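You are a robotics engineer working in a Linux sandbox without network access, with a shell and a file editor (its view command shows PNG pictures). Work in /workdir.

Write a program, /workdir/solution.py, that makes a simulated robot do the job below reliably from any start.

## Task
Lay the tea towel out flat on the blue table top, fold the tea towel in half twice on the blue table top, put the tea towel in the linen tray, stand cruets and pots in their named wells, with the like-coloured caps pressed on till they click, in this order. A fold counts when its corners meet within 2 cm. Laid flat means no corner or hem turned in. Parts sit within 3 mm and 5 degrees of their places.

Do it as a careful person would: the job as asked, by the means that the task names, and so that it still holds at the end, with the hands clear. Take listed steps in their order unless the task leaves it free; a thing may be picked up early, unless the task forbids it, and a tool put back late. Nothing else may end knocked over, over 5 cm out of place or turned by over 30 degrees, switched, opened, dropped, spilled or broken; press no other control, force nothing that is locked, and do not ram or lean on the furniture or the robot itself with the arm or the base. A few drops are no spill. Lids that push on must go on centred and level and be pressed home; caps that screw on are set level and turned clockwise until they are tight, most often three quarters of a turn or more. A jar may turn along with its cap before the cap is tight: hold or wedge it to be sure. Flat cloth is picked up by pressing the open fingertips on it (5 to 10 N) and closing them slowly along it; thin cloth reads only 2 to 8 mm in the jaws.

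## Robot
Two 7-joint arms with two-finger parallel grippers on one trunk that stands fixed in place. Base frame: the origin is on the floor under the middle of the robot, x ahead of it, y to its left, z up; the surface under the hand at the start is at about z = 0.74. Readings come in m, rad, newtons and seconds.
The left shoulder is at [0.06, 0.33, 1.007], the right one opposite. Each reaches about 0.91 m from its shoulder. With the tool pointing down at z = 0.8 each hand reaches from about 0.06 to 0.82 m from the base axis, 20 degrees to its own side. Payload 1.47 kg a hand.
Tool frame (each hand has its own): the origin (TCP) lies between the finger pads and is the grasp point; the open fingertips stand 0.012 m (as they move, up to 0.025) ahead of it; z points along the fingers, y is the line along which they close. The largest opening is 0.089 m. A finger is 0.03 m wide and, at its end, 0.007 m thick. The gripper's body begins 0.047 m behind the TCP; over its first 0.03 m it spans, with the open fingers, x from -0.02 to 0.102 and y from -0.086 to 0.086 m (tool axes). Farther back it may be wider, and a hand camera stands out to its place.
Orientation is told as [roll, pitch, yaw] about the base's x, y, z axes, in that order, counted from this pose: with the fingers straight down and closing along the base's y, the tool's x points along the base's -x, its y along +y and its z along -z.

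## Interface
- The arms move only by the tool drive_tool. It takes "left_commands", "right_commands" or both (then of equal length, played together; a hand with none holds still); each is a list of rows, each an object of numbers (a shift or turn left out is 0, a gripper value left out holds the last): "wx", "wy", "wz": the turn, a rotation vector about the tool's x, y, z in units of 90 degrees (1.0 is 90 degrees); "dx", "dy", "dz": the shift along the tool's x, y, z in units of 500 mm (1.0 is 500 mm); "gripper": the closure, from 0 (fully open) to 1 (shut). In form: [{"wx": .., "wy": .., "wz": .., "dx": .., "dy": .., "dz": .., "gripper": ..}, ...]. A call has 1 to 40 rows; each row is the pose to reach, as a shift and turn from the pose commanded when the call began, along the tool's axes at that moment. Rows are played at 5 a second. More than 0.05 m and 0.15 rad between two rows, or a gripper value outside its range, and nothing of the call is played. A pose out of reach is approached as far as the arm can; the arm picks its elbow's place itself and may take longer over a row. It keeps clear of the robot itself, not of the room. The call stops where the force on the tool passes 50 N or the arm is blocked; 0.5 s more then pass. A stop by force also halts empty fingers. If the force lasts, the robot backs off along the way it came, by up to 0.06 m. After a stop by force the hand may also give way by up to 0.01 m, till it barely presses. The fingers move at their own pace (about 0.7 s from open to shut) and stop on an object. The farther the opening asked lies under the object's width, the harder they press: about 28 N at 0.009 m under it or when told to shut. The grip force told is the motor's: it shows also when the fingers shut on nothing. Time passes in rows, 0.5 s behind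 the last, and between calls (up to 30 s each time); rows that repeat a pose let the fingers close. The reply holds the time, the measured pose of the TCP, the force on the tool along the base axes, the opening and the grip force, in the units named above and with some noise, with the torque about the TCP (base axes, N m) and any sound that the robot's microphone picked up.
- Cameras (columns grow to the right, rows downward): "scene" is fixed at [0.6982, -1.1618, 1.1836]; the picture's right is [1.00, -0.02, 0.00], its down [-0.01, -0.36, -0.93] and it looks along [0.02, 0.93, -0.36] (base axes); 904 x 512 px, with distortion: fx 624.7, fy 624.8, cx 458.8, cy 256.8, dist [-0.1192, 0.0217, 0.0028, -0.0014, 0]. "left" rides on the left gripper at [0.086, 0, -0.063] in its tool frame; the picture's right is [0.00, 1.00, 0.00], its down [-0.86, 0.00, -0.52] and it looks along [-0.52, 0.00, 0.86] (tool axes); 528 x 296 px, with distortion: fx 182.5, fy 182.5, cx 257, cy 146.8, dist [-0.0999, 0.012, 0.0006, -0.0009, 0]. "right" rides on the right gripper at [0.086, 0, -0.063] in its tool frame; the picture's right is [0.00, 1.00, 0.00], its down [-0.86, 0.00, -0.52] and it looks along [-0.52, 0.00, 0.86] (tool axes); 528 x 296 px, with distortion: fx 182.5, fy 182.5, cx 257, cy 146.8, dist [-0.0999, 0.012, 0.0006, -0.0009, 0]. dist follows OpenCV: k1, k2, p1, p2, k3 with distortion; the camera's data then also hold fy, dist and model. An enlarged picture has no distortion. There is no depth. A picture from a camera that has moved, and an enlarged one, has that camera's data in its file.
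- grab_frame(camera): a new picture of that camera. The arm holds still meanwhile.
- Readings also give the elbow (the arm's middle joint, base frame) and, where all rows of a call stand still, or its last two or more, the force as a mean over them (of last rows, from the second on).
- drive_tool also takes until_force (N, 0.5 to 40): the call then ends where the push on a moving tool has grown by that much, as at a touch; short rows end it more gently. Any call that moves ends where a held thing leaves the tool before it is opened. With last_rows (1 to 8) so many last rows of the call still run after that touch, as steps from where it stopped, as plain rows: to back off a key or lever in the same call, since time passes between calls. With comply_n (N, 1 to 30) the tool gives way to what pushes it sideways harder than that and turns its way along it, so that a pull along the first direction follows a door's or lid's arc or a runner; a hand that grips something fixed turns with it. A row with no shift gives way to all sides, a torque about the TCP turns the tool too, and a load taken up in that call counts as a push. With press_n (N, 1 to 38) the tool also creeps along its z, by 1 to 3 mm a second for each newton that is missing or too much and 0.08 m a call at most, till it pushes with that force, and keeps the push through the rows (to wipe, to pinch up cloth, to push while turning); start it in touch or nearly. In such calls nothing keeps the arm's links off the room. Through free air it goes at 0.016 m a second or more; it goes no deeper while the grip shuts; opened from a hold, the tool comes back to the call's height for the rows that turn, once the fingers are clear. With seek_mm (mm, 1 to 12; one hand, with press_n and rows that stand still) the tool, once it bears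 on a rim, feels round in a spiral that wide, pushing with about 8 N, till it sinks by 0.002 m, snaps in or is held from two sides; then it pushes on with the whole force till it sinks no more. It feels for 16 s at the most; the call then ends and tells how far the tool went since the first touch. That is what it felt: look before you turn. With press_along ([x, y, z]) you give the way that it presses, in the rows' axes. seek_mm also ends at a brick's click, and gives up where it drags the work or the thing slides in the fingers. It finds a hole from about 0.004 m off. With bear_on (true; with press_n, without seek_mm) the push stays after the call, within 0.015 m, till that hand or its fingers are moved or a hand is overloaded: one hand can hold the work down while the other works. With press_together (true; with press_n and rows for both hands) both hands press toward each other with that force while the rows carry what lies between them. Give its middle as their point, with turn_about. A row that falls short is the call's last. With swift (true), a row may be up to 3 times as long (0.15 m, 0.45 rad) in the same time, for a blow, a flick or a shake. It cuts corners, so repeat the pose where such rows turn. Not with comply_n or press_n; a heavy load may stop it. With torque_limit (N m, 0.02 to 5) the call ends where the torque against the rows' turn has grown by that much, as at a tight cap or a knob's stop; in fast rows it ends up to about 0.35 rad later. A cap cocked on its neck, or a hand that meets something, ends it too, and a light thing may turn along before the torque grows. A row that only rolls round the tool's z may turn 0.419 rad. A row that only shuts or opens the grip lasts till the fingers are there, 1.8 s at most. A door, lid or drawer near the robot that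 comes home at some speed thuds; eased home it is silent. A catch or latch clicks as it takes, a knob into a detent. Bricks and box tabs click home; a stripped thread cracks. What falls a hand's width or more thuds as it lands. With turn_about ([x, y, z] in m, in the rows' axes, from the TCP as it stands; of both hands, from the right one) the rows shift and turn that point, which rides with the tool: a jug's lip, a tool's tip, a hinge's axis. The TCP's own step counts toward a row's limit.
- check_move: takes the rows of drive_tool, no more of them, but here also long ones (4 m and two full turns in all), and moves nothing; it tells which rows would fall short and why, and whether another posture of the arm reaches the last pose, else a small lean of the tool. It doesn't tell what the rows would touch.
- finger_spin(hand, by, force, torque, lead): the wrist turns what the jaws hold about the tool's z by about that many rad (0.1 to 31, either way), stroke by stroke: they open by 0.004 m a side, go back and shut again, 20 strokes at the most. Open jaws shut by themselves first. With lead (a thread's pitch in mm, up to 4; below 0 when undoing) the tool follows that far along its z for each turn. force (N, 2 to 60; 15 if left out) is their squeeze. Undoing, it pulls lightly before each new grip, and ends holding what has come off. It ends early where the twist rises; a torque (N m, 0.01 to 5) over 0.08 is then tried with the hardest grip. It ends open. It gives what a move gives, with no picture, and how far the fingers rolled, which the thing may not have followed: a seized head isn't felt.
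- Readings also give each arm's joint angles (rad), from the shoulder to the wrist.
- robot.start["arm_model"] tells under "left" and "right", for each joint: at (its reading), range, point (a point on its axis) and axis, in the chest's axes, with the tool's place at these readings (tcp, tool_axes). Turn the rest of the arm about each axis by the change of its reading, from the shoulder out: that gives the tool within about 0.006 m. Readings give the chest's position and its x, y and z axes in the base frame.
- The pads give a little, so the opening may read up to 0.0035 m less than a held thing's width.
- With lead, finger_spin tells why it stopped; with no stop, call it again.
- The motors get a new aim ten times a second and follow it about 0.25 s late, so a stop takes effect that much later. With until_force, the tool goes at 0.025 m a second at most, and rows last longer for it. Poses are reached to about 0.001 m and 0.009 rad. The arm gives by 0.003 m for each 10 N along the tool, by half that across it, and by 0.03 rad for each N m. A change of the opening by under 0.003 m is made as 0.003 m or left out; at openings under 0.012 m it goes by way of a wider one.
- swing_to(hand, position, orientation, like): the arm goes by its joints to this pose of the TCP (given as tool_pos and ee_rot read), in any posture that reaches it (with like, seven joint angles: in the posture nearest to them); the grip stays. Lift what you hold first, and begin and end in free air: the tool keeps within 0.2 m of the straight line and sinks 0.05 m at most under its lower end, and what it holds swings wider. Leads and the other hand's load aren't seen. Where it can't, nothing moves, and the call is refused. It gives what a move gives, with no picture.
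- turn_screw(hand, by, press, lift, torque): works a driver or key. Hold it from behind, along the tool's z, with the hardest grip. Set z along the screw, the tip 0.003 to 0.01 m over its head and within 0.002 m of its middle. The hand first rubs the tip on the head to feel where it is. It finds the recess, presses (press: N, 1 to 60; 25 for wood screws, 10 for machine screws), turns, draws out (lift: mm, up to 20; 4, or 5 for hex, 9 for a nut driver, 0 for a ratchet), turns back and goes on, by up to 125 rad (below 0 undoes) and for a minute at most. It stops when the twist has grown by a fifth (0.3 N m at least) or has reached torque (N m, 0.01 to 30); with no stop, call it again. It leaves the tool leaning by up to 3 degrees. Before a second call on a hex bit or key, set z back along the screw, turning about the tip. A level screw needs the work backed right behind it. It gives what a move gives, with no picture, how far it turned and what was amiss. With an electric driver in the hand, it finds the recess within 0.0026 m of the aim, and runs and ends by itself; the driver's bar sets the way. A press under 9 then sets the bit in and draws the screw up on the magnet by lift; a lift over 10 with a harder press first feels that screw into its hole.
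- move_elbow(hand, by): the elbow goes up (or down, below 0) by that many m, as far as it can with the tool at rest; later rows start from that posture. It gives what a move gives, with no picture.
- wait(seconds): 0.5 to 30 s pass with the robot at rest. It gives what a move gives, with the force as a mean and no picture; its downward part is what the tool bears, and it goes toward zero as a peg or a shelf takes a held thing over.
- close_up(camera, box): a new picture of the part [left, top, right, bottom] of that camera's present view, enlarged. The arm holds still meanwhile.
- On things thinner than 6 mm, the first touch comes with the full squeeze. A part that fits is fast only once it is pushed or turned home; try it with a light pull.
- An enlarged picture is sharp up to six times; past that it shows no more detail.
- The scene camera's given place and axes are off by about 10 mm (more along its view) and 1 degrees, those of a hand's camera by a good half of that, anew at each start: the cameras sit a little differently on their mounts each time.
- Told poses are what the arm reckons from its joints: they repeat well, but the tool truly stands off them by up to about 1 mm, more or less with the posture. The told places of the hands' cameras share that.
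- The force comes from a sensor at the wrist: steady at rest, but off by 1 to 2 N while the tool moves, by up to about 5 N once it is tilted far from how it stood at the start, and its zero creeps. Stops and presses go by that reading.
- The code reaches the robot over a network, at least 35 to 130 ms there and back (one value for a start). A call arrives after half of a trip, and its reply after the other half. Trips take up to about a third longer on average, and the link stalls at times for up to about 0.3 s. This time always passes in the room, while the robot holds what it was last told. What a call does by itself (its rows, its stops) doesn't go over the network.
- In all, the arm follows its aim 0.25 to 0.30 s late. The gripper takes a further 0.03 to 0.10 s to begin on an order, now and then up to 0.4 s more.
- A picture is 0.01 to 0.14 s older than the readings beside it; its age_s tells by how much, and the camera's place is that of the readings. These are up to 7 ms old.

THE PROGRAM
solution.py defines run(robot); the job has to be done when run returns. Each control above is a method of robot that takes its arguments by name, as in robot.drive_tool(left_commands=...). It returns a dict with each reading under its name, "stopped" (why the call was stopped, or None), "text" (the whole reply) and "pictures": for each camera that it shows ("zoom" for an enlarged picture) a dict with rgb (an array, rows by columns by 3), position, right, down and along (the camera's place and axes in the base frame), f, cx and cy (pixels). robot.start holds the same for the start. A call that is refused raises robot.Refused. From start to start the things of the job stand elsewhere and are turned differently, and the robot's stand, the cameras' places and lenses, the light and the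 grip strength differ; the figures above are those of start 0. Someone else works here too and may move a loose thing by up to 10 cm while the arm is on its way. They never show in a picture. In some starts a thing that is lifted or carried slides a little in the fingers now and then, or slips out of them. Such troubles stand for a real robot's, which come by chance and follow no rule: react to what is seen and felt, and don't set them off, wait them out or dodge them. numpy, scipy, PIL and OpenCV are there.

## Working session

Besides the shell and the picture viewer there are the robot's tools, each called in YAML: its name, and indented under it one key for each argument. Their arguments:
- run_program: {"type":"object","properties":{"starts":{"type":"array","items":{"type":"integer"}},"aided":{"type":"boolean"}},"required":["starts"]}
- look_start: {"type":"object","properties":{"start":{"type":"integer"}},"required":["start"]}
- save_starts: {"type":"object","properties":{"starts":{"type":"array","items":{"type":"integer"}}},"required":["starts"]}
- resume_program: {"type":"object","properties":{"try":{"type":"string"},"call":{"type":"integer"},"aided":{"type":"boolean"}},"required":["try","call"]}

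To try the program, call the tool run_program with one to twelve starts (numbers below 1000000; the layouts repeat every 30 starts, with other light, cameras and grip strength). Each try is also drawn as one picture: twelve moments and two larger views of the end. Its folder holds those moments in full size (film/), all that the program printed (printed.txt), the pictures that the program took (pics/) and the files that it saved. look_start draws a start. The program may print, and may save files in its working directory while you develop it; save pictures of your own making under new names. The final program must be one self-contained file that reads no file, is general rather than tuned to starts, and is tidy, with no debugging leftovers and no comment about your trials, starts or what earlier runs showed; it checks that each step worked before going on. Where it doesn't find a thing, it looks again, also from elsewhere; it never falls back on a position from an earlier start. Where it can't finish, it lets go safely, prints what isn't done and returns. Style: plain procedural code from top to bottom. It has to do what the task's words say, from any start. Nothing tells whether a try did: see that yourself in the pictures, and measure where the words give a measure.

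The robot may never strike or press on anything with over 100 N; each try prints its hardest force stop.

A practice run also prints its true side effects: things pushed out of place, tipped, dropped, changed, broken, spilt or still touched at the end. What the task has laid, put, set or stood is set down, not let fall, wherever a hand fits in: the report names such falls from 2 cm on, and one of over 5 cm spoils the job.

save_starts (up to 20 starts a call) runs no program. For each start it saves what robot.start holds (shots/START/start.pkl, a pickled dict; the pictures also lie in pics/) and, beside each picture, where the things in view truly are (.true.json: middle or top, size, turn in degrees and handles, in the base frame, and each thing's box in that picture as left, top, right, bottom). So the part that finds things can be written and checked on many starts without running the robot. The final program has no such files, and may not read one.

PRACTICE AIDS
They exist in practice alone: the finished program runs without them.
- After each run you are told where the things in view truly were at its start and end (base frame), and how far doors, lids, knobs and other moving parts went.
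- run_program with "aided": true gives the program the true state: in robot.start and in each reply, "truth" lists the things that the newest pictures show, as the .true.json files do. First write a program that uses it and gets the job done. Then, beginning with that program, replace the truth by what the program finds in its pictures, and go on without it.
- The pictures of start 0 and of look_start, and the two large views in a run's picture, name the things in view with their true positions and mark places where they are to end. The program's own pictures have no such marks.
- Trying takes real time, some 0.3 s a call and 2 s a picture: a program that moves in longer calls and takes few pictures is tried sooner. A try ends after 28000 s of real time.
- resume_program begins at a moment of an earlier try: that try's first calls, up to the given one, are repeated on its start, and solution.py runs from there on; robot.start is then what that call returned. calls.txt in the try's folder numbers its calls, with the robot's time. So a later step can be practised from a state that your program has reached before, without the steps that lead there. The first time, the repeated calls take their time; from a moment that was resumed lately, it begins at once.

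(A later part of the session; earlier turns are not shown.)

```bash
cd /workdir && wc -l src/*.py && cat src/10_core.py
```

```text
   283 src/10_core.py
   103 src/20_see.py
   296 src/30_find.py
   101 src/35_survey.py
   444 src/40_cloth.py
   193 src/45_fold.py
   410 src/50_items.py
    32 src/60_run.py
    68 src/80_dev.py
    55 src/90_exp.py
    20 src/91_res.py
    17 src/93_slip.py
    15 src/94_probe.py
  2037 total
"""Spread, fold and put away the tea towel, then fill the cruet stand and cap the cruets."""
import itertools
import math

import cv2
import numpy as np
from scipy import ndimage
from scipy.optimize import least_squares
from scipy.spatial.transform import Rotation

HANDS = ("left", "right")
SIDE = {"left": 1, "right": -1}
OTHER = {"left": "right", "right": "left"}
SHOULDER = {"left": np.array([0.06, 0.33, 1.007]), "right": np.array([0.06, -0.33, 1.007])}
REST = {"left": [0.42, 0.3, 1.12], "right": [0.37, -0.52, 1.12]}
UP = np.array([0.0, 0.0, 1.0])
CIRCLE = np.array([(math.cos(angle), math.sin(angle)) for angle in np.radians(np.arange(0, 360, 20))])
TOOL_DOWN = np.diag([-1.0, 1.0, -1.0])
CAMERA_IN_TOOL = np.array([0.086, 0.0, -0.063])
CAMERA_PITCH = 31.1
FINGERTIP = 0.025
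FULL_GAP = 0.089
TABLE_Z = 0.74
SAFE_HEIGHT = 0.135

state = {}


class Trouble(Exception):
    """A step did not go as planned."""


class Slipped(Trouble):
    """What a hand held has left it."""


# ---------------------------------------------------------------- geometry

def unit(vector):
    return np.asarray(vector, float) / (np.linalg.norm(vector) + 1e-12)


def heading(degrees):
    return np.array([math.cos(math.radians(degrees)), math.sin(math.radians(degrees))])


def bearing(vector):
    return math.degrees(math.atan2(vector[1], vector[0]))


def wrap(degrees, period=360):
    return (degrees + period / 2) % period - period / 2


def above(point, height):
    """The point at this height over the table top."""
    return np.array([point[0], point[1], TABLE_Z + height])


def distance(a, b):
    return float(np.linalg.norm(np.asarray(a)[:2] - np.asarray(b)[:2]))


def rectangle(centre, size, yaw):
    along, across = heading(yaw) * size[0] / 2, heading(yaw + 90) * size[1] / 2
    return np.array([centre[:2] + i * along + j * across for i, j in ((-1, 1), (-1, -1), (1, -1), (1, 1))])


def separation(first, second):
    """The gap between two convex outlines; below zero where they overlap."""
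    gaps = []
    for one, two in ((first, second), (second, first)):
        for a, b in zip(one, np.roll(one, -1, axis=0)):
            if distance(a, b) > 1e-9:
                normal = unit([b[1] - a[1], a[0] - b[0]])
                normal *= np.sign(normal @ (a - one.mean(axis=0)))
                gaps.append(((two - a) @ normal).min())
    return max(gaps)


def lean(tilt, toward):
    """The turn that swings downward fingers by `tilt` toward an azimuth."""
    return Rotation.from_rotvec(np.append(heading(toward - 90), 0) * math.radians(tilt)).as_matrix()


def about_z(degrees):
    return Rotation.from_euler("z", degrees, degrees=True).as_matrix()


def attitude(azimuth, tilt=0.0):
    """Tool axes with the camera on the side `azimuth` and the fingers leaning that way by `tilt`."""
    return lean(tilt, azimuth) @ about_z(azimuth + 180) @ TOOL_DOWN


def camera_side(axes):
    """The azimuth of the hand's camera once the lean is taken out."""
    return bearing(Rotation.align_vectors([[0, 0, -1.0]], [axes[:, 2]])[0].apply(axes[:, 0]))


def outward(hand, point):
    return bearing(np.asarray(point)[:2] - SHOULDER[hand][:2])


def wrist_offset(hand, pose):
    """From the shoulder to the wrist, for a pose of the tool."""
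    along = pose[1][:, 2]
    offset = pose[0] - 0.247 * along - SHOULDER[hand]
    return offset - 0.076 * unit(offset - along * (offset @ along))


def too_far(hand, pose, limit=0.615):
    return np.linalg.norm(wrist_offset(hand, pose)) > limit


def too_near(hand, pose):
    offset = wrist_offset(hand, pose)
    return offset[:2] @ heading(outward(hand, pose[0])) < 0.19 - max(0.0, offset[2] - 0.15) / 2


def tip_pose(hand, tip, azimuth, tilt=0, level=False):
    """The pose with the shut fingertips at `tip`, leaning outward by `tilt` or as far as the reach asks.

    With `level` both fingertips stay equally high."""
    toward = outward(hand, tip)
    if level:
        toward = azimuth if abs(wrap(azimuth - toward)) <= 90 else azimuth + 180

    def leaning(angle):
        axes = lean(angle, toward) @ attitude(azimuth)
        return np.asarray(tip) - FINGERTIP * axes[:, 2], axes

    def stretch(angle):
        return np.linalg.norm(wrist_offset(hand, leaning(angle)))

    while too_far(hand, leaning(tilt)) and tilt < 85 and stretch(tilt + 1) < stretch(tilt) - 0.0004:
        tilt += 1
    while too_near(hand, leaning(tilt)) and tilt > -25:
        tilt -= 1
    return leaning(tilt)


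def raised(pose, height):
    return pose[0] + [0, 0, height], pose[1]


# ---------------------------------------------------------------- moving

def call(control, **arguments):
    """Use a control that moves or waits, and keep its readings."""
    try:
        state["reading"] = getattr(state["robot"], control)(**arguments)
    except state["robot"].Refused as refusal:
        raise Trouble(f"{control} was refused ({refusal})") from None
    return state["reading"]


def pose_of(hand):
    reading = state["reading"]
    axes = Rotation.from_euler("xyz", reading[hand + "_ee_rot"]).as_matrix() @ TOOL_DOWN
    return np.array(reading[hand + "_tool_pos"], float), axes


def tip_of(hand):
    position, axes = pose_of(hand)
    return position + FINGERTIP * axes[:, 2]


def azimuth_of(hand):
    return camera_side(pose_of(hand)[1])


def gap_of(hand):
    return state["reading"][hand + "_finger_gap"]


def closure(gap):
    return float(np.clip(1 - gap / FULL_GAP, 0, 1))


def row_to(origin, pose, gap=None):
    shift = origin[1].T @ (pose[0] - origin[0]) / 0.5
    turn = Rotation.from_matrix(origin[1].T @ pose[1]).as_rotvec() / (math.pi / 2)
    row = dict(zip(("dx", "dy", "dz", "wx", "wy", "wz"), map(float, np.append(shift, turn))))
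    if gap is not None:
        row["gripper"] = closure(gap)
    return row


def between(a, b, share):
    """A pose on the way from one to another; the camera never swings round past the robot's side."""
    spin = camera_side(b[1]) - camera_side(a[1])
    turn = Rotation.from_matrix((about_z(spin) @ a[1]).T @ b[1]).as_rotvec()
    return a[0] + share * (b[0] - a[0]), about_z(share * spin) @ a[1] @ Rotation.from_rotvec(share * turn).as_matrix()


def rows_needed(a, b, step):
    turns = [between(a, b, share)[1] for share in np.linspace(0, 1, 4)]
    turn = 3 * max(Rotation.from_matrix(one.T @ two).magnitude() for one, two in zip(turns, turns[1:]))
    return max(np.linalg.norm(b[0] - a[0]) / step, turn / 0.135, 1e-6)


def play(rows, **options):
    """Play rows, given for each hand as a list of (pose, gap)."""
    return call("drive_tool", **{hand + "_commands": [row_to(pose_of(hand), *row) for row in hand_rows]
                                 for hand, hand_rows in rows.items()}, **options)


def travel(ways, step=0.045, gap=None, **options):
    """Move smoothly through the poses that `ways` lists for each hand; true where a touch ended the move."""
    ways = {hand: [pose_of(hand)] + list(way) for hand, way in ways.items()}
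    legs = max(len(way) for way in ways.values()) - 1
    ways = {hand: way + [way[-1]] * (legs + 1 - len(way)) for hand, way in ways.items()}
    marks = np.cumsum([0] + [max(rows_needed(way[i], way[i + 1], step) for way in ways.values()) for i in range(legs)])
    pace = np.concatenate([[0.5], np.ones(max(0, math.ceil(marks[-1] - 1.25))), [0.5, 0.25]])
    if marks[-1] < 0.5:
        pace = np.ones(1)
    stations = np.interp(np.cumsum(pace) / pace.sum() * marks[-1], marks, np.arange(legs + 1))
    for first in range(0, len(stations), 40):
        rows = {hand: [] for hand in ways}
        for station in stations[first:first + 40]:
            leg = min(int(station), legs - 1)
            for hand, way in ways.items():
                rows[hand].append((between(way[leg], way[leg + 1], station - leg), gap))
        stopped = play(rows, **options)["stopped"]
        if stopped and "until_force" in options and "as much as was asked" in stopped:
            return True
        if stopped:
            raise (Slipped if "left the tool" in stopped else Trouble)(stopped)
        for hand in ways:
            if np.linalg.norm(pose_of(hand)[0] - rows[hand][-1][0][0]) > 0.015:
                raise Trouble(f"the {hand} hand did not get where it was sent")
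    return False


def carry(routes, **options):
    """Lead the fingertips along straight legs; `routes` lists (tip, azimuth) for each hand."""
    routes = {hand: [(tip_of(hand), azimuth_of(hand))] + list(route) for hand, route in routes.items()}
    ways = {hand: [] for hand in routes}
    for leg in range(max(len(route) for route in routes.values()) - 1):
        ends = {hand: (route[min(leg, len(route) - 1)], route[min(leg + 1, len(route) - 1)])
                for hand, route in routes.items()}
        pieces = 1 + int(max(np.linalg.norm(b[0] - a[0]) / 0.12 + abs(b[1] - a[1]) / 90 for a, b in ends.values()))
        for share in np.arange(1, pieces + 1) / pieces:
            for hand, (a, b) in ends.items():
                ways[hand].append(tip_pose(hand, a[0] + share * (b[0] - a[0]), a[1] + share * (b[1] - a[1])))
    return travel(ways, **options)


def fly(poses, gap=None):
    """Take each hand to its pose, over the top of everything on the table."""
    def high(pose):
        return raised(pose, max(0.0, TABLE_Z + SAFE_HEIGHT - pose[0][2] - FINGERTIP * pose[1][2, 2]))

    rise(poses, SAFE_HEIGHT)
    travel({hand: [high(pose), pose] for hand, pose in poses.items()}, gap=gap)


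def set_gap(hands, gap):
    call("drive_tool", **{hand + "_commands": [{"gripper": closure(gap)}] for hand in hands})


def rise(hands, height):
    """Lift the hands straight up till their fingertips are at least this high."""
    poses = {hand: raised(pose_of(hand), TABLE_Z + height - tip_of(hand)[2])
             for hand in hands if tip_of(hand)[2] < TABLE_Z + height - 0.01}
    if poses:
        travel({hand: [tip_pose(hand, above(tip_of(hand), height), azimuth_of(hand)) if too_far(hand, pose) else pose]
                for hand, pose in poses.items()})


def swing(hand, pose, posture):
    """Go through free air to a pose, with the arm's joints as near these angles as they can be."""
    rise([hand], 0.2)
    call("swing_to", hand=hand, position=list(map(float, pose[0])), like=posture,
         orientation=Rotation.from_matrix(pose[1] @ TOOL_DOWN).as_euler("xyz").tolist())


def rest(hand):
    """Take an empty hand out of the way, with the arm in the posture that reaches all over the table."""
    if np.linalg.norm(pose_of(hand)[0] - REST[hand]) > 0.01:
        swing(hand, (REST[hand], attitude(0, 5)), [0, -0.3, 0, 1.9, 0, 1.3, 0])
```

```bash
cd /workdir && cat src/45_fold.py
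```

```text
# ---------------------------------------------------------------- the towel: folding it and putting it away

HALVED = np.array([TOWEL_LENGTH / 2, TOWEL_WIDTH])
QUARTERED = np.array([TOWEL_WIDTH / 2, TOWEL_LENGTH / 2])
OVERHANG = 0.021
HEM_HELD, HEM_SPAN = 0.018, 0.154
SCOOP_LEAN = 18
SCOOP_POSTURE = [-0.7, -0.3, 1.75, 2.6, 0.0, 0.3, 2.4]


def fold_by_middle(outline):
    """Pinch the flat towel across its middle, lift it so that its halves hang together, and lay it down again."""
    place, size = place_of(quad_of(outline))
    place = spot(place, (TOWEL_LENGTH - size[0]) / 2 - 0.002, 0)[:2], place[1]
    half, span, yaw = TOWEL_LENGTH / 2, TOWEL_WIDTH - 0.07, state["bay"][1]
    if pinch({hand: (spot(place, 0, SIDE[hand] * span / 2), place[1] + 90 * SIDE[hand]) for hand in HANDS}, 0.044, 8):
        raise Trouble("the towel's middle could not be pinched")
    print("GRIP", [gap_of(hand) for hand in HANDS])  #dev
    span = distance(tip_of("left"), tip_of("right")) - 0.003
    trail(span, [(-half / 4, half + 0.015)], place=place, step=0.03)
    edge, azimuths = along_bay(state["table"][0][0]), {hand: yaw + 90 * SIDE[hand] for hand in HANDS}
    trail(span, [(edge - 0.05, half + 0.015), (edge - 0.05, half - 0.06)], azimuths, step=0.04)
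    trail(span, [(half - 0.08, 0.05), (half - 0.01, 0.012)], azimuths, step=0.025)
    open_ahead(HANDS, 0.05 * heading(yaw), 0.06)


def slide(size, places):
    """Move the folded towel, of this size along and across, from place to place under two fingertips."""
    def poses(place, height):
        return {hand: touch_pose(hand, spot(place, SIDE[hand] * (0.05 - size[0] / 2), SIDE[hand] * (size[1] / 2 - 0.04)),
                                 place[1] + 30 + 40 * SIDE[hand], height) for hand in HANDS}

    lengths = [max(distance(a[0], b[0]) / 0.012, abs(b[1] - a[1]) / 4.3, 1) for a, b in zip(places, places[1:])]
    marks = np.cumsum([0] + lengths)
    stations = np.concatenate([np.zeros(3), np.linspace(0, marks[-1], min(35, 3 + int(marks[-1]))), marks[[-1, -1]]])
    way = np.array([np.interp(stations, marks, values) for values in np.array([(*centre, yaw) for centre, yaw in places]).T]).T
    fly(poses(places[0], 0.04), gap=0.0)
    travel({hand: [pose] for hand, pose in poses(places[0], 0.007).items()}, step=0.02)
    play({hand: [(poses((station[:2], station[2]), 0.007 + 0.0001 * (i % 2))[hand], None) for i, station in enumerate(way)]
          for hand in HANDS}, press_n=3)
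    rise(HANDS, SAFE_HEIGHT)


def roomy_centre(ahead, wish, points):
    """The centre this far ahead, and as near `wish` aside as may be, about which these points stay clear of everything."""
    return max((np.array([ahead, aside]) for aside in np.arange(-0.2, 0.15, 0.005)),
               key=lambda centre: min(room_for(points + [*centre, 0], []), 0.015) - 0.05 * abs(centre[1] - wish))


def offer_at_edge(outline):
    """Give the folded towel a quarter turn and slide it till its near side overhangs the table's edge; gives its place and size."""
    place, size = place_of(quad_of(outline))
    place, size = (place[0], place[1] - 90), size[::-1]
    front, radius = state["table"][0][0], np.hypot(*size) / 2
    turned = [(roomy_centre(front + radius - 0.015, place[0][1], ring(np.zeros(2), radius)), 0)]
    swept = [above((along, across), height) for along in np.linspace(-0.5, 0.5, 12) * size[0]
             for across, height in ((size[1] / 2, 0), (-size[1] / 2, 0), (-0.2, 0.085))]
    aside = roomy_centre(front + size[0] / 2 - OVERHANG, 0, np.array(swept))[1]
    for _ in range(4):
        goal = np.array([front + size[0] / 2 - OVERHANG, aside])
        lag = np.clip((goal[0] - (turned or [place])[0][0][0]) / 4, -0.003, 0.003)
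        slide(size, [place, *turned, (goal + [lag, 0], 0)])
        quad = quad_of(look_down_on(goal + [0.02, 0], size[0] / 2 + 0.1))
        front, yaw, turned = state["table"][0][0], place_of(quad)[0][1], []
        place = quad[2:].mean(axis=0) - size[0] / 2 * heading(yaw), yaw
        overhangs, aside = front - rectangle(place[0], size, yaw)[:2, 0], place[0][1]
        print("OVERHANG", overhangs, size, yaw, aside); mismatch()  #dev
        if np.abs(overhangs - OVERHANG).max() < 0.005:
            return place, size
    raise Trouble("the towel could not be slid to the table's edge")


def hem_pose(hand, tip, slant, tilt=0):
    """The pose for a hem that lies across, leaning to the left by `slant`, and forward by `tilt` or as far as the reach asks."""
    axes = lean(tilt, 0) @ lean(slant, 90) @ attitude(90 * SIDE[hand])
    pose = tip - FINGERTIP * axes[:, 2], axes
    return hem_pose(hand, tip, slant, tilt + 2) if too_far(hand, pose, 0.595) and tilt < 40 else pose


def scoop(hems, slant=0.0):
    """Raise the overhanging side on one finger of each hand, at these points of it, and close the jaws on all its layers."""
    wide = 0.084

    def pose(hand, push, height, gap=wide):
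        """With the lower fingertip at this height, and so far ahead of where its pad first meets the hem."""
        position, axes = hem_pose(hand, above(hems[hand][:2] + [0.006 + push, 0], height), slant, SCOOP_LEAN)
        return position + axes @ [0, SIDE[hand] * gap / 2, 0.013 * (gap / FULL_GAP) ** 3.8], axes

    for hand in hems:
        swing(hand, pose(hand, 0.015, 0.15), SCOOP_POSTURE)
    travel({hand: [pose(hand, -0.013, 0.01), pose(hand, -0.011, -0.017)] for hand in hems}, step=0.03, gap=wide)
    way = [(-0.004, -0.018), (0.002, -0.018), (0.005, -0.016), (0.006, -0.01), (0.008, -0.003), (0.01, 0.004), (0.012, 0.011), (0.015, 0.017)]
    way = [(*station, wide) for station in way] + [(0.015, 0.018, gap) for gap in np.linspace(wide, 0, 18)]
    play({hand: [(pose(hand, *station), station[2]) for station in way] for hand in hems})
    set_gap(list(hems), 0.0)
    print("GRIP", [gap_of(hand) for hand in hems]); peek([state["table"][0][0] + 0.03, min(h[1] for h in hems.values()) - 0.03], 50)  #dev
    check_holds(*hems)


def far_corner(hand, place, size):
    """Where the far corner on a hand's side lies, now that the towel has been stirred."""
    expected = spot(place, size[0] / 2, SIDE[hand] * size[1] / 2)[:2]
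    picture = enlargement(hand, ring(expected, 0.08))
    DEV["shots"].append(dict(picture, tag="arc", truth=DEV["truth"], place=place, size=size))  #dev
    corner = corner_toward(towel_outline(picture, expected, 0.1), place[1] + 45 * SIDE[hand])[0]
    print("FAR", hand, np.round(1000 * (corner - expected), 1))  #dev
    return corner if distance(corner, expected) < 0.03 else expected


def fold_by_hem(place, size):
    """Take the halved towel by its overhanging side and lay that on its far side.

    Off the middle of the table the hands lean sideways, or the nearer arm would meet its own shoulder."""
    shift = -np.clip(place[0][1], -0.012, 0.012)
    slant = 100 * (place[0][1] + shift)

    def tips(origin, along, height):
        return {hand: spot(origin, along, shift + SIDE[hand] * HEM_SPAN / 2, height) for hand in HANDS}

    def lead(origin, stations, step):
        travel({hand: [hem_pose(hand, tips(origin, along, height)[hand], slant) for along, height in stations] for hand in HANDS}, step=step)
        check_holds(*HANDS)

    scoop(tips(place, -size[0] / 2, 0), slant)
    taken = (tip_of("left") + tip_of("right"))[:2] / 2 - [0, shift]
    lead(place, [(-0.07, 0.083), (0, 0.13)], 0.025)
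    far = np.mean([far_corner(hand, place, size) for hand in HANDS], axis=0)
    yaw = bearing(far - taken)
    print("AIM", yaw, size[0] - distance(far, taken))  #dev
    lead((far - HEM_HELD * heading(yaw), 2 * yaw - place[1]), [(-0.075, 0.097), (-0.027, 0.052), (-0.003, 0.02)], 0.02)
    peek(spot(place, 0.08, -0.12), 70)  #dev
    open_ahead(HANDS, 0.05 * heading(yaw), 0.04)


def put_in_tray(place, size):
    """Take the packet by its overhanging side, and draw it over the rim into the tray."""
    tray, length = state["tray"], size[0] - HEM_HELD
    rest("right")
    scoop({"left": spot(place, -size[0] / 2, 0)})
    carry({"left": [(spot(place, (share - 1) * length / 2, 0, share * (length + 0.07)), 90) for share in (0.4, 1)]}, step=0.03)
    swing("left", tip_pose("left", spot(tray, -0.22, 0, length + 0.07), tray[1] - 90), [0, -0.5, 0, 2.2, 0, 1.3, -1.5])
    check_holds("left")
    seen = find_tray([snapshot("left")])
    print("TRAY", tray, seen)  #dev
    if seen and distance(seen[0], tray[0]) > 0.02:
        state["tray"] = tray = seen
    carry({"left": [(spot(tray, along, 0, height), tray[1] - 90) for along, height in ((-0.21, length + 0.01), (-0.1, 0.18), (-0.02, 0.115))]},
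          step=0.025)
    carry({"left": [(spot(tray, along, 0, height), tray[1] - 90) for along, height in ((0.045, 0.05), (0.09, 0.022))]}, step=0.02)
    check_holds("left")
    open_ahead(["left"], 0.022 * heading(tray[1]), 0.03)


def confirm_in_tray():
    tray = state["tray"]
    fly({"left": view_pose("left", tray[0] - [0, 0.08], 0.4, 0)}, gap=FULL_GAP)
    picture = enlargement("left", ring(tray[0], 0.22))
    DEV["shots"].append(dict(picture, tag="tray", truth=DEV["truth"]))  #dev
    outline = towel_outline(picture, tray[0], 0.3)
    if clear_of(outline, tray, TRAY_SIZE).max() > 0:
        raise Trouble("the towel is not wholly in the tray")
    confirm(outline, QUARTERED, 0.018, 0.02, "the towel has come undone in the tray")


def put_towel_away(outline):
    """Spread the towel, fold it twice and lay it in the tray; where a step fails, begin again."""
    for attempt in range(8):
        try:
            if attempt:
                outline = regain_towel()
            print("STAGE flatten")  #dev
            spread_towel(HANDS[1 - attempt % 2], outline)
            outline = look_down_on(bay(0.24, 0), 0.33)
            confirm(outline, (TOWEL_LENGTH, TOWEL_WIDTH), 0.02, 0.026, "the towel does not lie flat")
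            print("STAGE fold1")  #dev
            fold_by_middle(outline)
            outline = look_down_on(bay(0.14, 0), 0.26)
            confirm(outline, HALVED, 0.005, 0.018, "the corners of the first fold do not meet")
            print("STAGE fold2")  #dev
            place, size = offer_at_edge(outline)
            fold_by_hem(place, size)
            outline = look_down_on(spot(place, 0.08, 0), 0.22)
            confirm(outline, QUARTERED, np.array([0.006, 0.011]), 0.016, "the corners of the second fold do not meet")
            print("STAGE tray")  #dev
            put_in_tray(*offer_at_edge(outline))
            return confirm_in_tray()
        except Trouble as trouble:
            print(f"Beginning the towel again: {trouble}.")
            peek()  #dev
            if time.time() - DEV["t0"] > DEV.get("limit", 1e9): raise Trouble("late")  #dev
    raise Trouble("the towel could not be folded and put away")
```

```bash
cd /workdir && cat src/40_cloth.py
```

```text
# ---------------------------------------------------------------- the towel: seeing it

TOWEL_LENGTH, TOWEL_WIDTH = 0.477, 0.317
CLOTH_CELL = 0.0015


def bay(along, across, height=0.0):
    """A point of the place kept for the towel, counted from the middle of its near hem."""
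    return spot(state["bay"], along, across, height)


def in_bay(points):
    return local(points, state["bay"])


def towel_outline(picture, centre, radius):
    """The outline of the red and cream cloth on the table, as points in their order round it."""
    colours, seen, grid = flatten(picture, tints(picture), centre, radius, CLOTH_CELL, 0.002)
    red, blue, light = np.moveaxis(colours, -1, 0)
    cloth = seen & (red - blue > 0.25) & (red > 0.1) & (blue < -0.1) & (blue > -0.36 - 0.1 * np.maximum(red - 0.5, 0))
    cloth &= (light > -0.75) | (red > 0.3)
    cloth &= on_table(grid, 0.002)
    checks = cloth & (red > 0.65)
    labels, count = ndimage.label(tidy(cloth, 2))
    shares = ndimage.sum(checks, labels, range(1, count + 1))
    if count == 0 or shares.max() < 100:
        raise Trouble("the towel is not in view")
    mask = (labels == 1 + np.argmax(shares)).astype(np.uint8)
    contour = max(cv2.findContours(mask, cv2.RETR_EXTERNAL, cv2.CHAIN_APPROX_NONE)[0], key=len)[:, 0]
    show(picture, centre, radius, contour)  #dev
    return grid[contour[:, 1], contour[:, 0]]


def see_towel(hand, centre, radius, height, azimuth=None):
    fly({hand: view_pose(hand, centre, height, azimuth)})
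    return towel_outline(enlargement(hand, ring(centre, radius)), centre, radius + 0.1)


def corner_toward(outline, azimuth):
    """The outline's farthest point in a direction, the way it points, and whether it is a clean, square corner."""
    index = int(np.argmax(outline @ heading(azimuth)))
    tip, sides = outline[index], []
    for way in (1, -1):
        walk = np.roll(outline, -index, axis=0)[::way]
        reach = np.linalg.norm(walk - tip, axis=1)
        sides.append(walk[np.argmax(reach > min(0.012, reach.max() / 4)):np.argmax(reach >= min(0.06, reach.max())) + 1])
    ways = np.array([unit(side[-1] - side[0]) for side in sides])
    normals = ways[:, ::-1] * [-1, 1]
    offsets = [side @ normal for side, normal in zip(sides, normals)]
    apex = np.linalg.lstsq(normals, [offset.mean() for offset in offsets], rcond=None)[0]
    clean = (abs(ways[0] @ ways[1] + 0.02) < 0.13 and max(map(np.ptp, offsets)) < 0.0045
             and np.linalg.norm(outline - apex, axis=1).min() < 0.0065)
    print("CORNER", tip, round(bearing(-ways.sum(axis=0))), round(math.degrees(math.acos(np.clip(ways[0] @ ways[1], -1, 1)))), round(1000 * max(map(np.ptp, offsets)), 1), round(1000 * np.linalg.norm(outline - apex, axis=1).min(), 1), clean)  #dev
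    return tip, bearing(-ways.sum(axis=0)), clean


def quad_of(outline):
    """Near left, near right, far right and far left corner of the straight sides that best fit an outline."""
    yaw = state["bay"][1] + wrap(cv2.minAreaRect(outline.astype(np.float32))[2] - state["bay"][1], 90)
    rough = [outline[np.argmax(outline @ heading(yaw + angle))] for angle in (135, -135, -45, 45)]
    lines = []
    for a, b in zip(rough, np.roll(rough, -1, axis=0)):
        along, off = local(outline, (a, bearing(b - a))).T
        side = outline[(np.abs(along / (distance(a, b) + 1e-6) - 0.5) < 0.45) & (np.abs(off) < 0.04)]
        if len(side) < 20:
            raise Trouble("the towel does not lie square")
        lines.append(cv2.fitLine(side.astype(np.float32), cv2.DIST_L1, 0, 1e-4, 1e-3).ravel())
    return np.array([one[2:] + one[:2] * np.linalg.lstsq(np.stack([one[:2], -two[:2]], axis=1), two[2:] - one[2:], rcond=None)[0][0]
                     for one, two in zip(np.roll(lines, 1, axis=0), lines)])


def place_of(quad):
    """The middle and heading of a quadrilateral, and its size along and across that heading."""
    along, across = quad[2] + quad[3] - quad[0] - quad[1], quad[0] + quad[3] - quad[1] - quad[2]
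    return (quad.mean(axis=0), bearing(along + [across[1], -across[0]])), np.linalg.norm([along, across], axis=1) / 2


def confirm(outline, size, excess, slack, failure):
    """Make sure that an outline is no more than `excess` larger than a rectangle of this size, and within `slack` of it all round."""
    place, measured = place_of(quad_of(outline))
    if (measured[0] > measured[1]) != (size[0] > size[1]):
        place, measured = (place[0], place[1] + 90), measured[::-1]
    gaps = np.linalg.norm(outline[:, None] - rectangle(place[0], size, place[1]), axis=-1).min(axis=0)
    print("FIT", np.round(measured * 1000), np.round(gaps * 1000), np.round(np.percentile(clear_of(outline, place, size), [0, 100]) * 1000)); mismatch()  #dev
    if np.any(measured > np.array(size) + excess) or max(*gaps, *np.abs(clear_of(outline, place, size))) > slack:
        raise Trouble(failure)


def measure_front(picture, aside):
    """Correct the place of the table's front edge by a picture from overhead."""
    front = state["table"][0][0]
    colours, seen, grid = flatten(picture, tints(picture), (front, aside), 0.25, CLOTH_CELL)
    strip = np.abs(grid[:, 0, 0] - front) < 0.025
    top = (seen & (np.abs(colours[..., 1] - colours[..., 0]) < 0.2) & (colours[..., 2] > -0.5))[strip]
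    depths = top.sum(axis=0)[top[:5].all(axis=0) & seen[strip].all(axis=0)]
    if len(depths) > 20:
        state["table"][0][0] = grid[strip, 0, 0].max() - (np.median(depths) - 0.5) * CLOTH_CELL
    print("FRONT", len(depths), state["table"][0][0])  #dev


def look_down_on(centre, radius):
    """The towel's outline from overhead, with the right hand out of the picture."""
    for hand in HANDS:
        rest(hand)
    fly({"left": view_pose("left", centre, 1.4 * radius, 80)}, gap=FULL_GAP)
    picture = enlargement("left", ring(centre, radius))
    DEV.setdefault("shots", []).append(dict(picture, truth=DEV["truth"], tag="top", blue=state["blue"], bay=state["bay"], table=state["table"], mount=state["mount"], n=DEV["n"]))  #dev
    print("LOOK", np.round(in_bay(np.array(towel()["own_corners"])) * 1000).astype(int).tolist(), towel()["lies_open"])  #dev
    measure_front(picture, centre[1])
    return towel_outline(picture, centre, radius + 0.1)


# ---------------------------------------------------------------- the towel: handling it

def holds_cloth(hand):
    return 0.0009 < gap_of(hand) < 0.02


def check_holds(*hands):
    for hand in hands:
        if not holds_cloth(hand):
            raise Trouble(f"the {hand} hand has lost the towel")


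def squeeze(hands, gap, lift=0.0):
    """Ask for an opening, in rows that stir the hand a little so that they do not wait for the fingers."""
    play({hand: [(raised(pose_of(hand), lift + 0.0001 * (1 + i % 2)), gap if i or not lift else None) for i in range(4)]
          for hand in hands})


def touch_pose(hand, point, azimuth, height=0.0):
    """The pose with both fingertips equally high over a point of the table or the tray."""
    pose = tip_pose(hand, above(point, floor_at(point) + height), azimuth, level=True)
    return raised(pose, 0.015 * abs(pose[1][2, 0]))


def pinch(grasps, gap, force):
    """Gather the cloth between the fingertips, each hand at its (point, azimuth); gives the hands that missed."""
    if not all(on_table(point, 0.01) for point, _ in grasps.values()):
        raise Trouble("the towel is not on the table")
    fly({hand: touch_pose(hand, *grasp, 0.05) for hand, grasp in grasps.items()}, gap=gap)
    poses = {hand: touch_pose(hand, *grasp, 0.003) for hand, grasp in grasps.items()}
    travel({hand: [pose] for hand, pose in poses.items()}, step=0.025)
    shares = [0] * 3 + list(np.linspace(0, 1, round(gap / 0.005) + 1)[1:]) + [1] * 2
    for _ in range(3):
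        reply = play({hand: [((np.append(position[:2], pose_of(hand)[0][2]) + 0.0001 * (1 + i % 2) * axes[:, 0], axes),
                              gap + share * (0.002 - gap)) for i, share in enumerate(shares)] for hand, (position, axes) in poses.items()},
                     press_n=force, press_along=unit(-sum(axes[2] * [1, 0, 1] for _, axes in poses.values())).tolist())
        if not reply["stopped"]:
            break
        shares = [share for share in shares if share == 1 or gap + share * (0.002 - gap) < min(map(gap_of, grasps))]
    print("TORQUE", [(state["reading"][hand + "_ft_torque"], np.round((pose_of(hand)[0] - poses[hand][0]) * 1000, 1)) for hand in grasps])  #dev
    squeeze(list(grasps), 0.0, 0.003)
    set_gap(list(grasps), 0.0)
    return [hand for hand in grasps if not holds_cloth(hand)]


def let_go(hands, height=SAFE_HEIGHT):
    set_gap(hands, 0.05)
    rise(hands, height)


def open_ahead(hands, drift, gap):
    """Let go while drifting on, so that the finger on the cloth's side does not push it back."""
    play({hand: [((pose_of(hand)[0] + share * np.append(drift, 0), pose_of(hand)[1]), gap) for share in (0.01, 0.3, 0.6, 0.8, 1)]
          for hand in hands})
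    rise(hands, 0.2)


def pinch_corners(corners, gap=0.04):
    """Take hold of corners, with the jaws closing along one of their hems; gives the hands that missed."""
    grasps = {}
    for hand, (tip, way, _) in corners.items():
        azimuth = wrap(way - 45 * SIDE[hand])
        point = tip - 0.018 * heading(azimuth) - (0.005 + gap / 2) * heading(azimuth + 90 * SIDE[hand])
        grasps[hand] = point, azimuth if abs(azimuth) < 140 else wrap(azimuth + 180)
    missed = pinch(grasps, gap, 5)
    if missed:
        let_go(missed)
    return missed


def take_corner(hand, centre, azimuth, clean=False):
    """Find the corner that lies farthest in a direction and take hold of it; false if it is not clean and has to be."""
    for attempt in range(4):
        corner = corner_toward(see_towel(hand, centre, 0.22, 0.34), azimuth)
        if clean and not corner[2]:
            return False
        if not pinch_corners({hand: corner}, (0.04 if clean else 0.05) + 0.006 * attempt):
            return True
        centre = corner[0]
    raise Trouble("the towel's corner could not be pinched")


def pull_taut(longest):
    """Move the hands apart till the cloth between them pulls; gives its length, or 0 where a hand has lost it."""
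    line = tip_of("left") - tip_of("right")
    slack = longest - np.linalg.norm(line)
    if slack > 0:
        travel({hand: [(pose_of(hand)[0] + SIDE[hand] * unit(line) * slack / 2, pose_of(hand)[1])] for hand in HANDS}, until_force=2.0)
    print("span", np.linalg.norm(tip_of("left") - tip_of("right")), [gap_of(hand) for hand in HANDS])  #dev
    return np.linalg.norm(tip_of("left") - tip_of("right")) * all(map(holds_cloth, HANDS))


def trail(span, stations, azimuths=None, place=None, **options):
    """Lead both hands, `span` apart across the bay, through stations (along, height)."""
    carry({hand: [(spot(place or state["bay"], along, SIDE[hand] * span / 2, height), azimuths[hand] if azimuths else azimuth_of(hand))
                  for along, height in stations] for hand in HANDS}, **options)
    check_holds(*HANDS)


def along_bay(ahead):
    """How far along the bay its middle line is this far ahead of the robot."""
    return (ahead - state["bay"][0][0]) / heading(state["bay"][1])[0]


def hook(hand):
    """Where the hand holds the towel up for the other one."""
    return np.array([0.52, 0.09 * SIDE[hand], 1.52])


def pointing(toward, tilt):
    """Tool axes with the fingers raised toward an azimuth and the camera underneath."""
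    return lean(tilt, toward) @ attitude(toward + 180)


def side_view(hand, point, offset):
    """The pose from which the camera looks level at a point, from `offset` degrees off the arm's own direction."""
    toward = -90 * SIDE[hand]
    axes = pointing(toward + offset / 2, 90 - CAMERA_PITCH)
    return point - 0.28 * np.append(heading(toward + offset), 0) - axes @ CAMERA_IN_TOOL, axes


def hanging_cloth(picture):
    """Where a level view shows the towel's stripes against the walls, and where their dark red crossings."""
    colours = log_colours(picture["rgb"])
    colours -= np.median(colours[90:190, 140:380].reshape(-1, 3), axis=0)
    red, blue = colours[..., 0], colours[..., 1]
    reddish = (red > 0.07) & (blue > -0.07 - 0.1 * red) & (blue < 0.2)
    stripes = tidy(reddish & (red + 0.7 * blue > 0.13), 1)
    labels, count = ndimage.label(cv2.dilate(stripes.astype(np.uint8), disc(5)))
    stripes &= ndimage.maximum(np.indices(labels.shape)[0], labels, range(count + 1))[labels] > 140
    stripes = ndimage.binary_dilation(stripes, iterations=14, mask=reddish & (red + 0.7 * blue > 0.08))
    return cv2.dilate(cv2.morphologyEx(stripes.astype(np.uint8), cv2.MORPH_CLOSE, disc(12)), disc(2)), stripes & (red > 0.55)


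def lowest_point(pictures, plumb):
    """The lowest point near a plumb line that is cloth in all the pictures.

    A pale corner hardly shows against the wall, so it is taken to reach a little lower than its stripes."""
    steps = np.arange(-0.15, 0.151, 0.004)
    points = np.stack(np.meshgrid(plumb[0] + steps, plumb[1] + steps, np.arange(0.9, 1.36, 0.004)), axis=-1).reshape(-1, 3)
    masks = [hanging_cloth(picture) for picture in pictures]
    for picture, (cloth, _) in zip(pictures, masks):
        pixels = np.round(project(picture, points)).astype(int)
        seen = np.all((pixels >= 0) & (pixels < cloth.shape[::-1]), axis=1)
        points = points[seen][cloth[pixels[seen, 1], pixels[seen, 0]] > 0]
    if len(points) < 50:
        raise Trouble("the hanging towel is not in view")
    low = np.sort(points[:, 2])[3]
    tip = np.append(np.median(points[points[:, 2] < low + 0.015, :2], axis=0), low)
    for picture, (_, crossings) in zip(pictures, masks):
        if np.any(np.linalg.norm(np.argwhere(crossings)[:, ::-1] - project(picture, tip), axis=1) < 6):
            return tip
    return tip - [0, 0, 0.016]


def find_lowest_corner(holder):
    """Look at the hanging towel from the side, lower it to a handy height and look again."""
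    hand, plumb = OTHER[holder], hook(holder)

    def look(point, offsets):
        pictures = []
        for offset in offsets:
            travel({hand: [side_view(hand, point, offset)]})
            pictures.append(snapshot(hand))
        DEV.setdefault("shots", []).extend(dict(p, truth=DEV["truth"], plumb=plumb) for p in pictures)  #dev
        return lowest_point(pictures, plumb)

    corner = look(np.append(plumb[:2], 1.14), (-25, 25))
    if corner[2] > 1.05:
        carry({holder: [(plumb - [0, 0, corner[2] - 1.02], azimuth_of(holder))]})
    corner = look(np.array([np.clip(corner[0], 0.47, 0.54), np.clip(corner[1], plumb[1] - 0.03, plumb[1] + 0.03), 1.035]), (28, 0, -28))
    true = min(next(t for t in DEV["truth"] if t["name"] == "tea towel")["own_corners"], key=lambda c: c[2])  #dev
    print("LOW", corner - true, "true", np.array(true) - plumb)  #dev
    return corner


def take_lowest_corner(holder):
    """Hang the towel from one hand and take its lowest corner with the other; gives the length between them, or 0."""
    taker = OTHER[holder]
    spin = {hand: 90 * SIDE[hand] for hand in HANDS}
    carry({holder: [(above(tip_of(holder), max(0.2, tip_of(holder)[2] - TABLE_Z)), azimuth_of(holder)), (hook(holder), spin[holder])],
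           taker: [(np.array([0.45, 0.28 * SIDE[taker], 1.15]), spin[taker])]})
    check_holds(holder)
    corner = find_lowest_corner(holder)
    axes = pointing(-spin[taker], 85)
    grasp = corner + [0, 0, 0.016]
    travel({taker: [(grasp - 0.11 * axes[:, 2], axes), (grasp, axes)]}, gap=FULL_GAP)
    squeeze([taker], 0.0042)
    set_gap([taker], 0)
    if not holds_cloth(taker):
        set_gap([taker], FULL_GAP)
        travel({taker: [(grasp - 0.11 * axes[:, 2], axes)]})
        return 0.0
    length = np.linalg.norm(tip_of("left") - tip_of("right"))
    travel({hand: [tip_pose(hand, bay(0.15, SIDE[hand] * (length - 0.01) / 2, 0.45), spin[hand])] for hand in HANDS})
    return pull_taut(0.62)


def hang_from(holder, span):
    """Leave the towel hanging from just one of the hands."""
    loose = OTHER[holder]
    if span:
        carry({holder: [(hook(holder), 90 * SIDE[holder])],
               loose: [(hook(holder) + [0, 0.45 * span * SIDE[loose], -0.7 * span], 90 * SIDE[loose])]})
    set_gap([loose], FULL_GAP)


def take_opposite_corners(holder, keep=False):
    """Take the lowest corner, and pass the towel on by it unless the holder is to keep it, till a diagonal is held."""
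    for _ in range(4):
        span = take_lowest_corner(holder)
        if span > (0.48 if keep else 0.51):
            return span
        if holds_cloth(OTHER[holder]) and not keep:
            holder = OTHER[holder]
        check_holds(holder)
        hang_from(holder, span)
    raise Trouble("the towel's opposite corners were not found")


def take_free_corners(span):
    """Lay the two corners that hang from a held diagonal on the table, and take these in turn; gives the hands that hold."""
    trail(span - 0.025, [(0.0, 0.33), (0.2, 0.17), (0.3, 0.11)], step=0.035)
    trail(0.3, [(0.35, 0.04)])
    let_go(HANDS, 0.2)
    outline = see_towel("right", bay(0.15, 0), 0.26, 0.38, 0)
    corners = {hand: corner_toward(outline, state["bay"][1] + 150 * SIDE[hand]) for hand in HANDS}
    corners = {hand: corner for hand, corner in corners.items() if corner[2] and abs(wrap(corner[1] - 170 * SIDE[hand])) < 45}
    if len(corners) == 2 and corners["left"][0][1] - corners["right"][0][1] < 0.17:
        del corners["left" if state["bay"][0][1] > 0 else "right"]
    missed = pinch_corners(corners) if corners else []
    return [hand for hand in corners if hand not in missed]


def take_short_side(holders):
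    """From a diagonal with a cleanly held end, lay the free corners down and take that end's neighbour with the other hand."""
    yaw = state["bay"][1]
    keeper = max(holders, key=lambda hand: -SIDE[hand] * state["bay"][0][1])
    changer, side = OTHER[keeper], SIDE[keeper]
    for _ in range(3):
        azimuths = {hand: yaw + (45 if hand in holders else 90) * SIDE[hand] for hand in HANDS}
        span = 0.0
        if len(holders) == 2:
            trail(0.44, [(0.15, 0.45)], azimuths)
            span = pull_taut(0.6)
            if span < 0.48:
                hang_from(keeper, span)
        if span < 0.48:
            span = take_opposite_corners(keeper, keep=True)
        trail(span - 0.025, [(0.38, 0.33), (0.18, 0.17), (0.08, 0.11)], azimuths, step=0.035)
        carry({changer: [(bay(0.12, -0.16 * side, 0.04), azimuths[changer])]})
        let_go([changer], 0.2)
        if take_corner(changer, bay(0.24, 0.08 * side), yaw + 30 * side, clean=True):
            return
        holders = [keeper]
    raise Trouble("the towel's next corner does not lie free")


def lay_out():
    """Hang the towel by its short side before the table and draw it over the edge into the bay."""
    azimuths = {hand: state["bay"][1] for hand in HANDS}
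    trail(0.21, [(0.1, 0.52)], azimuths)
    span = pull_taut(0.32) - 0.006
    if not 0.19 < span < 0.29:
        raise Trouble("the hands do not hold a short side of the towel")
    edge = along_bay(state["table"][0][0])
    trail(span, [(edge - 0.06, 0.52), (edge - 0.06, 0.36)], azimuths)
    trail(span, [(0.15, 0.2), (0.37, 0.06), (0.44, 0.018)], azimuths, step=0.03)
    open_ahead(HANDS, 0.025 * heading(state["bay"][1]), 0.05)


def put_down():
    """Lay whatever the hands hold of the towel in the bay, and clear them away."""
    holders = [hand for hand in HANDS if holds_cloth(hand)]
    for hand in HANDS:
        if hand not in holders:
            set_gap([hand], FULL_GAP)
            rest(hand)
    if holders:
        apart = 0.11 * (len(holders) - 1)
        carry({hand: [(above(tip_of(hand), max(0.3, tip_of(hand)[2] - TABLE_Z)), azimuth_of(hand))]
               + [(bay(along, apart * SIDE[hand], height), azimuth_of(hand)) for along, height in ((0.12, 0.56), (0.4, 0.04))]
               for hand in holders})
        let_go(holders)
    for hand in holders:
        rest(hand)


def find_towel():
    """The towel's outline, wherever on the table or in the tray it lies."""
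    for hand, centre in (("right", bay(0.2, 0)), ("left", state["tray"][0] - [0, 0.1]), ("right", bay(0.2, -0.25))):
        rest(OTHER[hand])
        try:
            return see_towel(hand, centre, 0.3, 0.45)
        except Trouble:
            continue
    raise Trouble("the towel is not to be seen")


def draw_into_bay(outline):
    """Pinch the towel well inside its outline and clear of the tray's rim, and lay it in the bay."""
    points = table_points(0.01, 0.03)
    depths = [cv2.pointPolygonTest(outline.astype(np.float32), tuple(point), True) for point in points]
    point = points[np.argmax(np.minimum(depths, np.abs(clear_of(points, state["tray"], TRAY_SIZE)) - 0.04))]
    hand = "left" if point[1] > 0 else "right"
    rest(OTHER[hand])
    pinch({hand: (point, 0)}, 0.05, 8)
    put_down()


def regain_towel():
    """Lay the towel down, and bring it back if it is in the tray or over an edge; gives its outline."""
    put_down()
    for _ in range(4):
        outline = find_towel()
        if on_table(outline, 0.012).all() and clear_of(outline, state["tray"], TRAY_SIZE).min() > 0:
            break
        draw_into_bay(outline)
    return outline


def spread_towel(hand, outline):
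    """Take the towel as it lies and lay it out in the bay."""
    rest(OTHER[hand])
    take_corner(hand, outline.mean(axis=0), 120 * SIDE[hand])
    holders = take_free_corners(take_opposite_corners(hand))
    if not holders:
        raise Trouble("no corner of the towel lies free")
    take_short_side(holders)
    lay_out()
```

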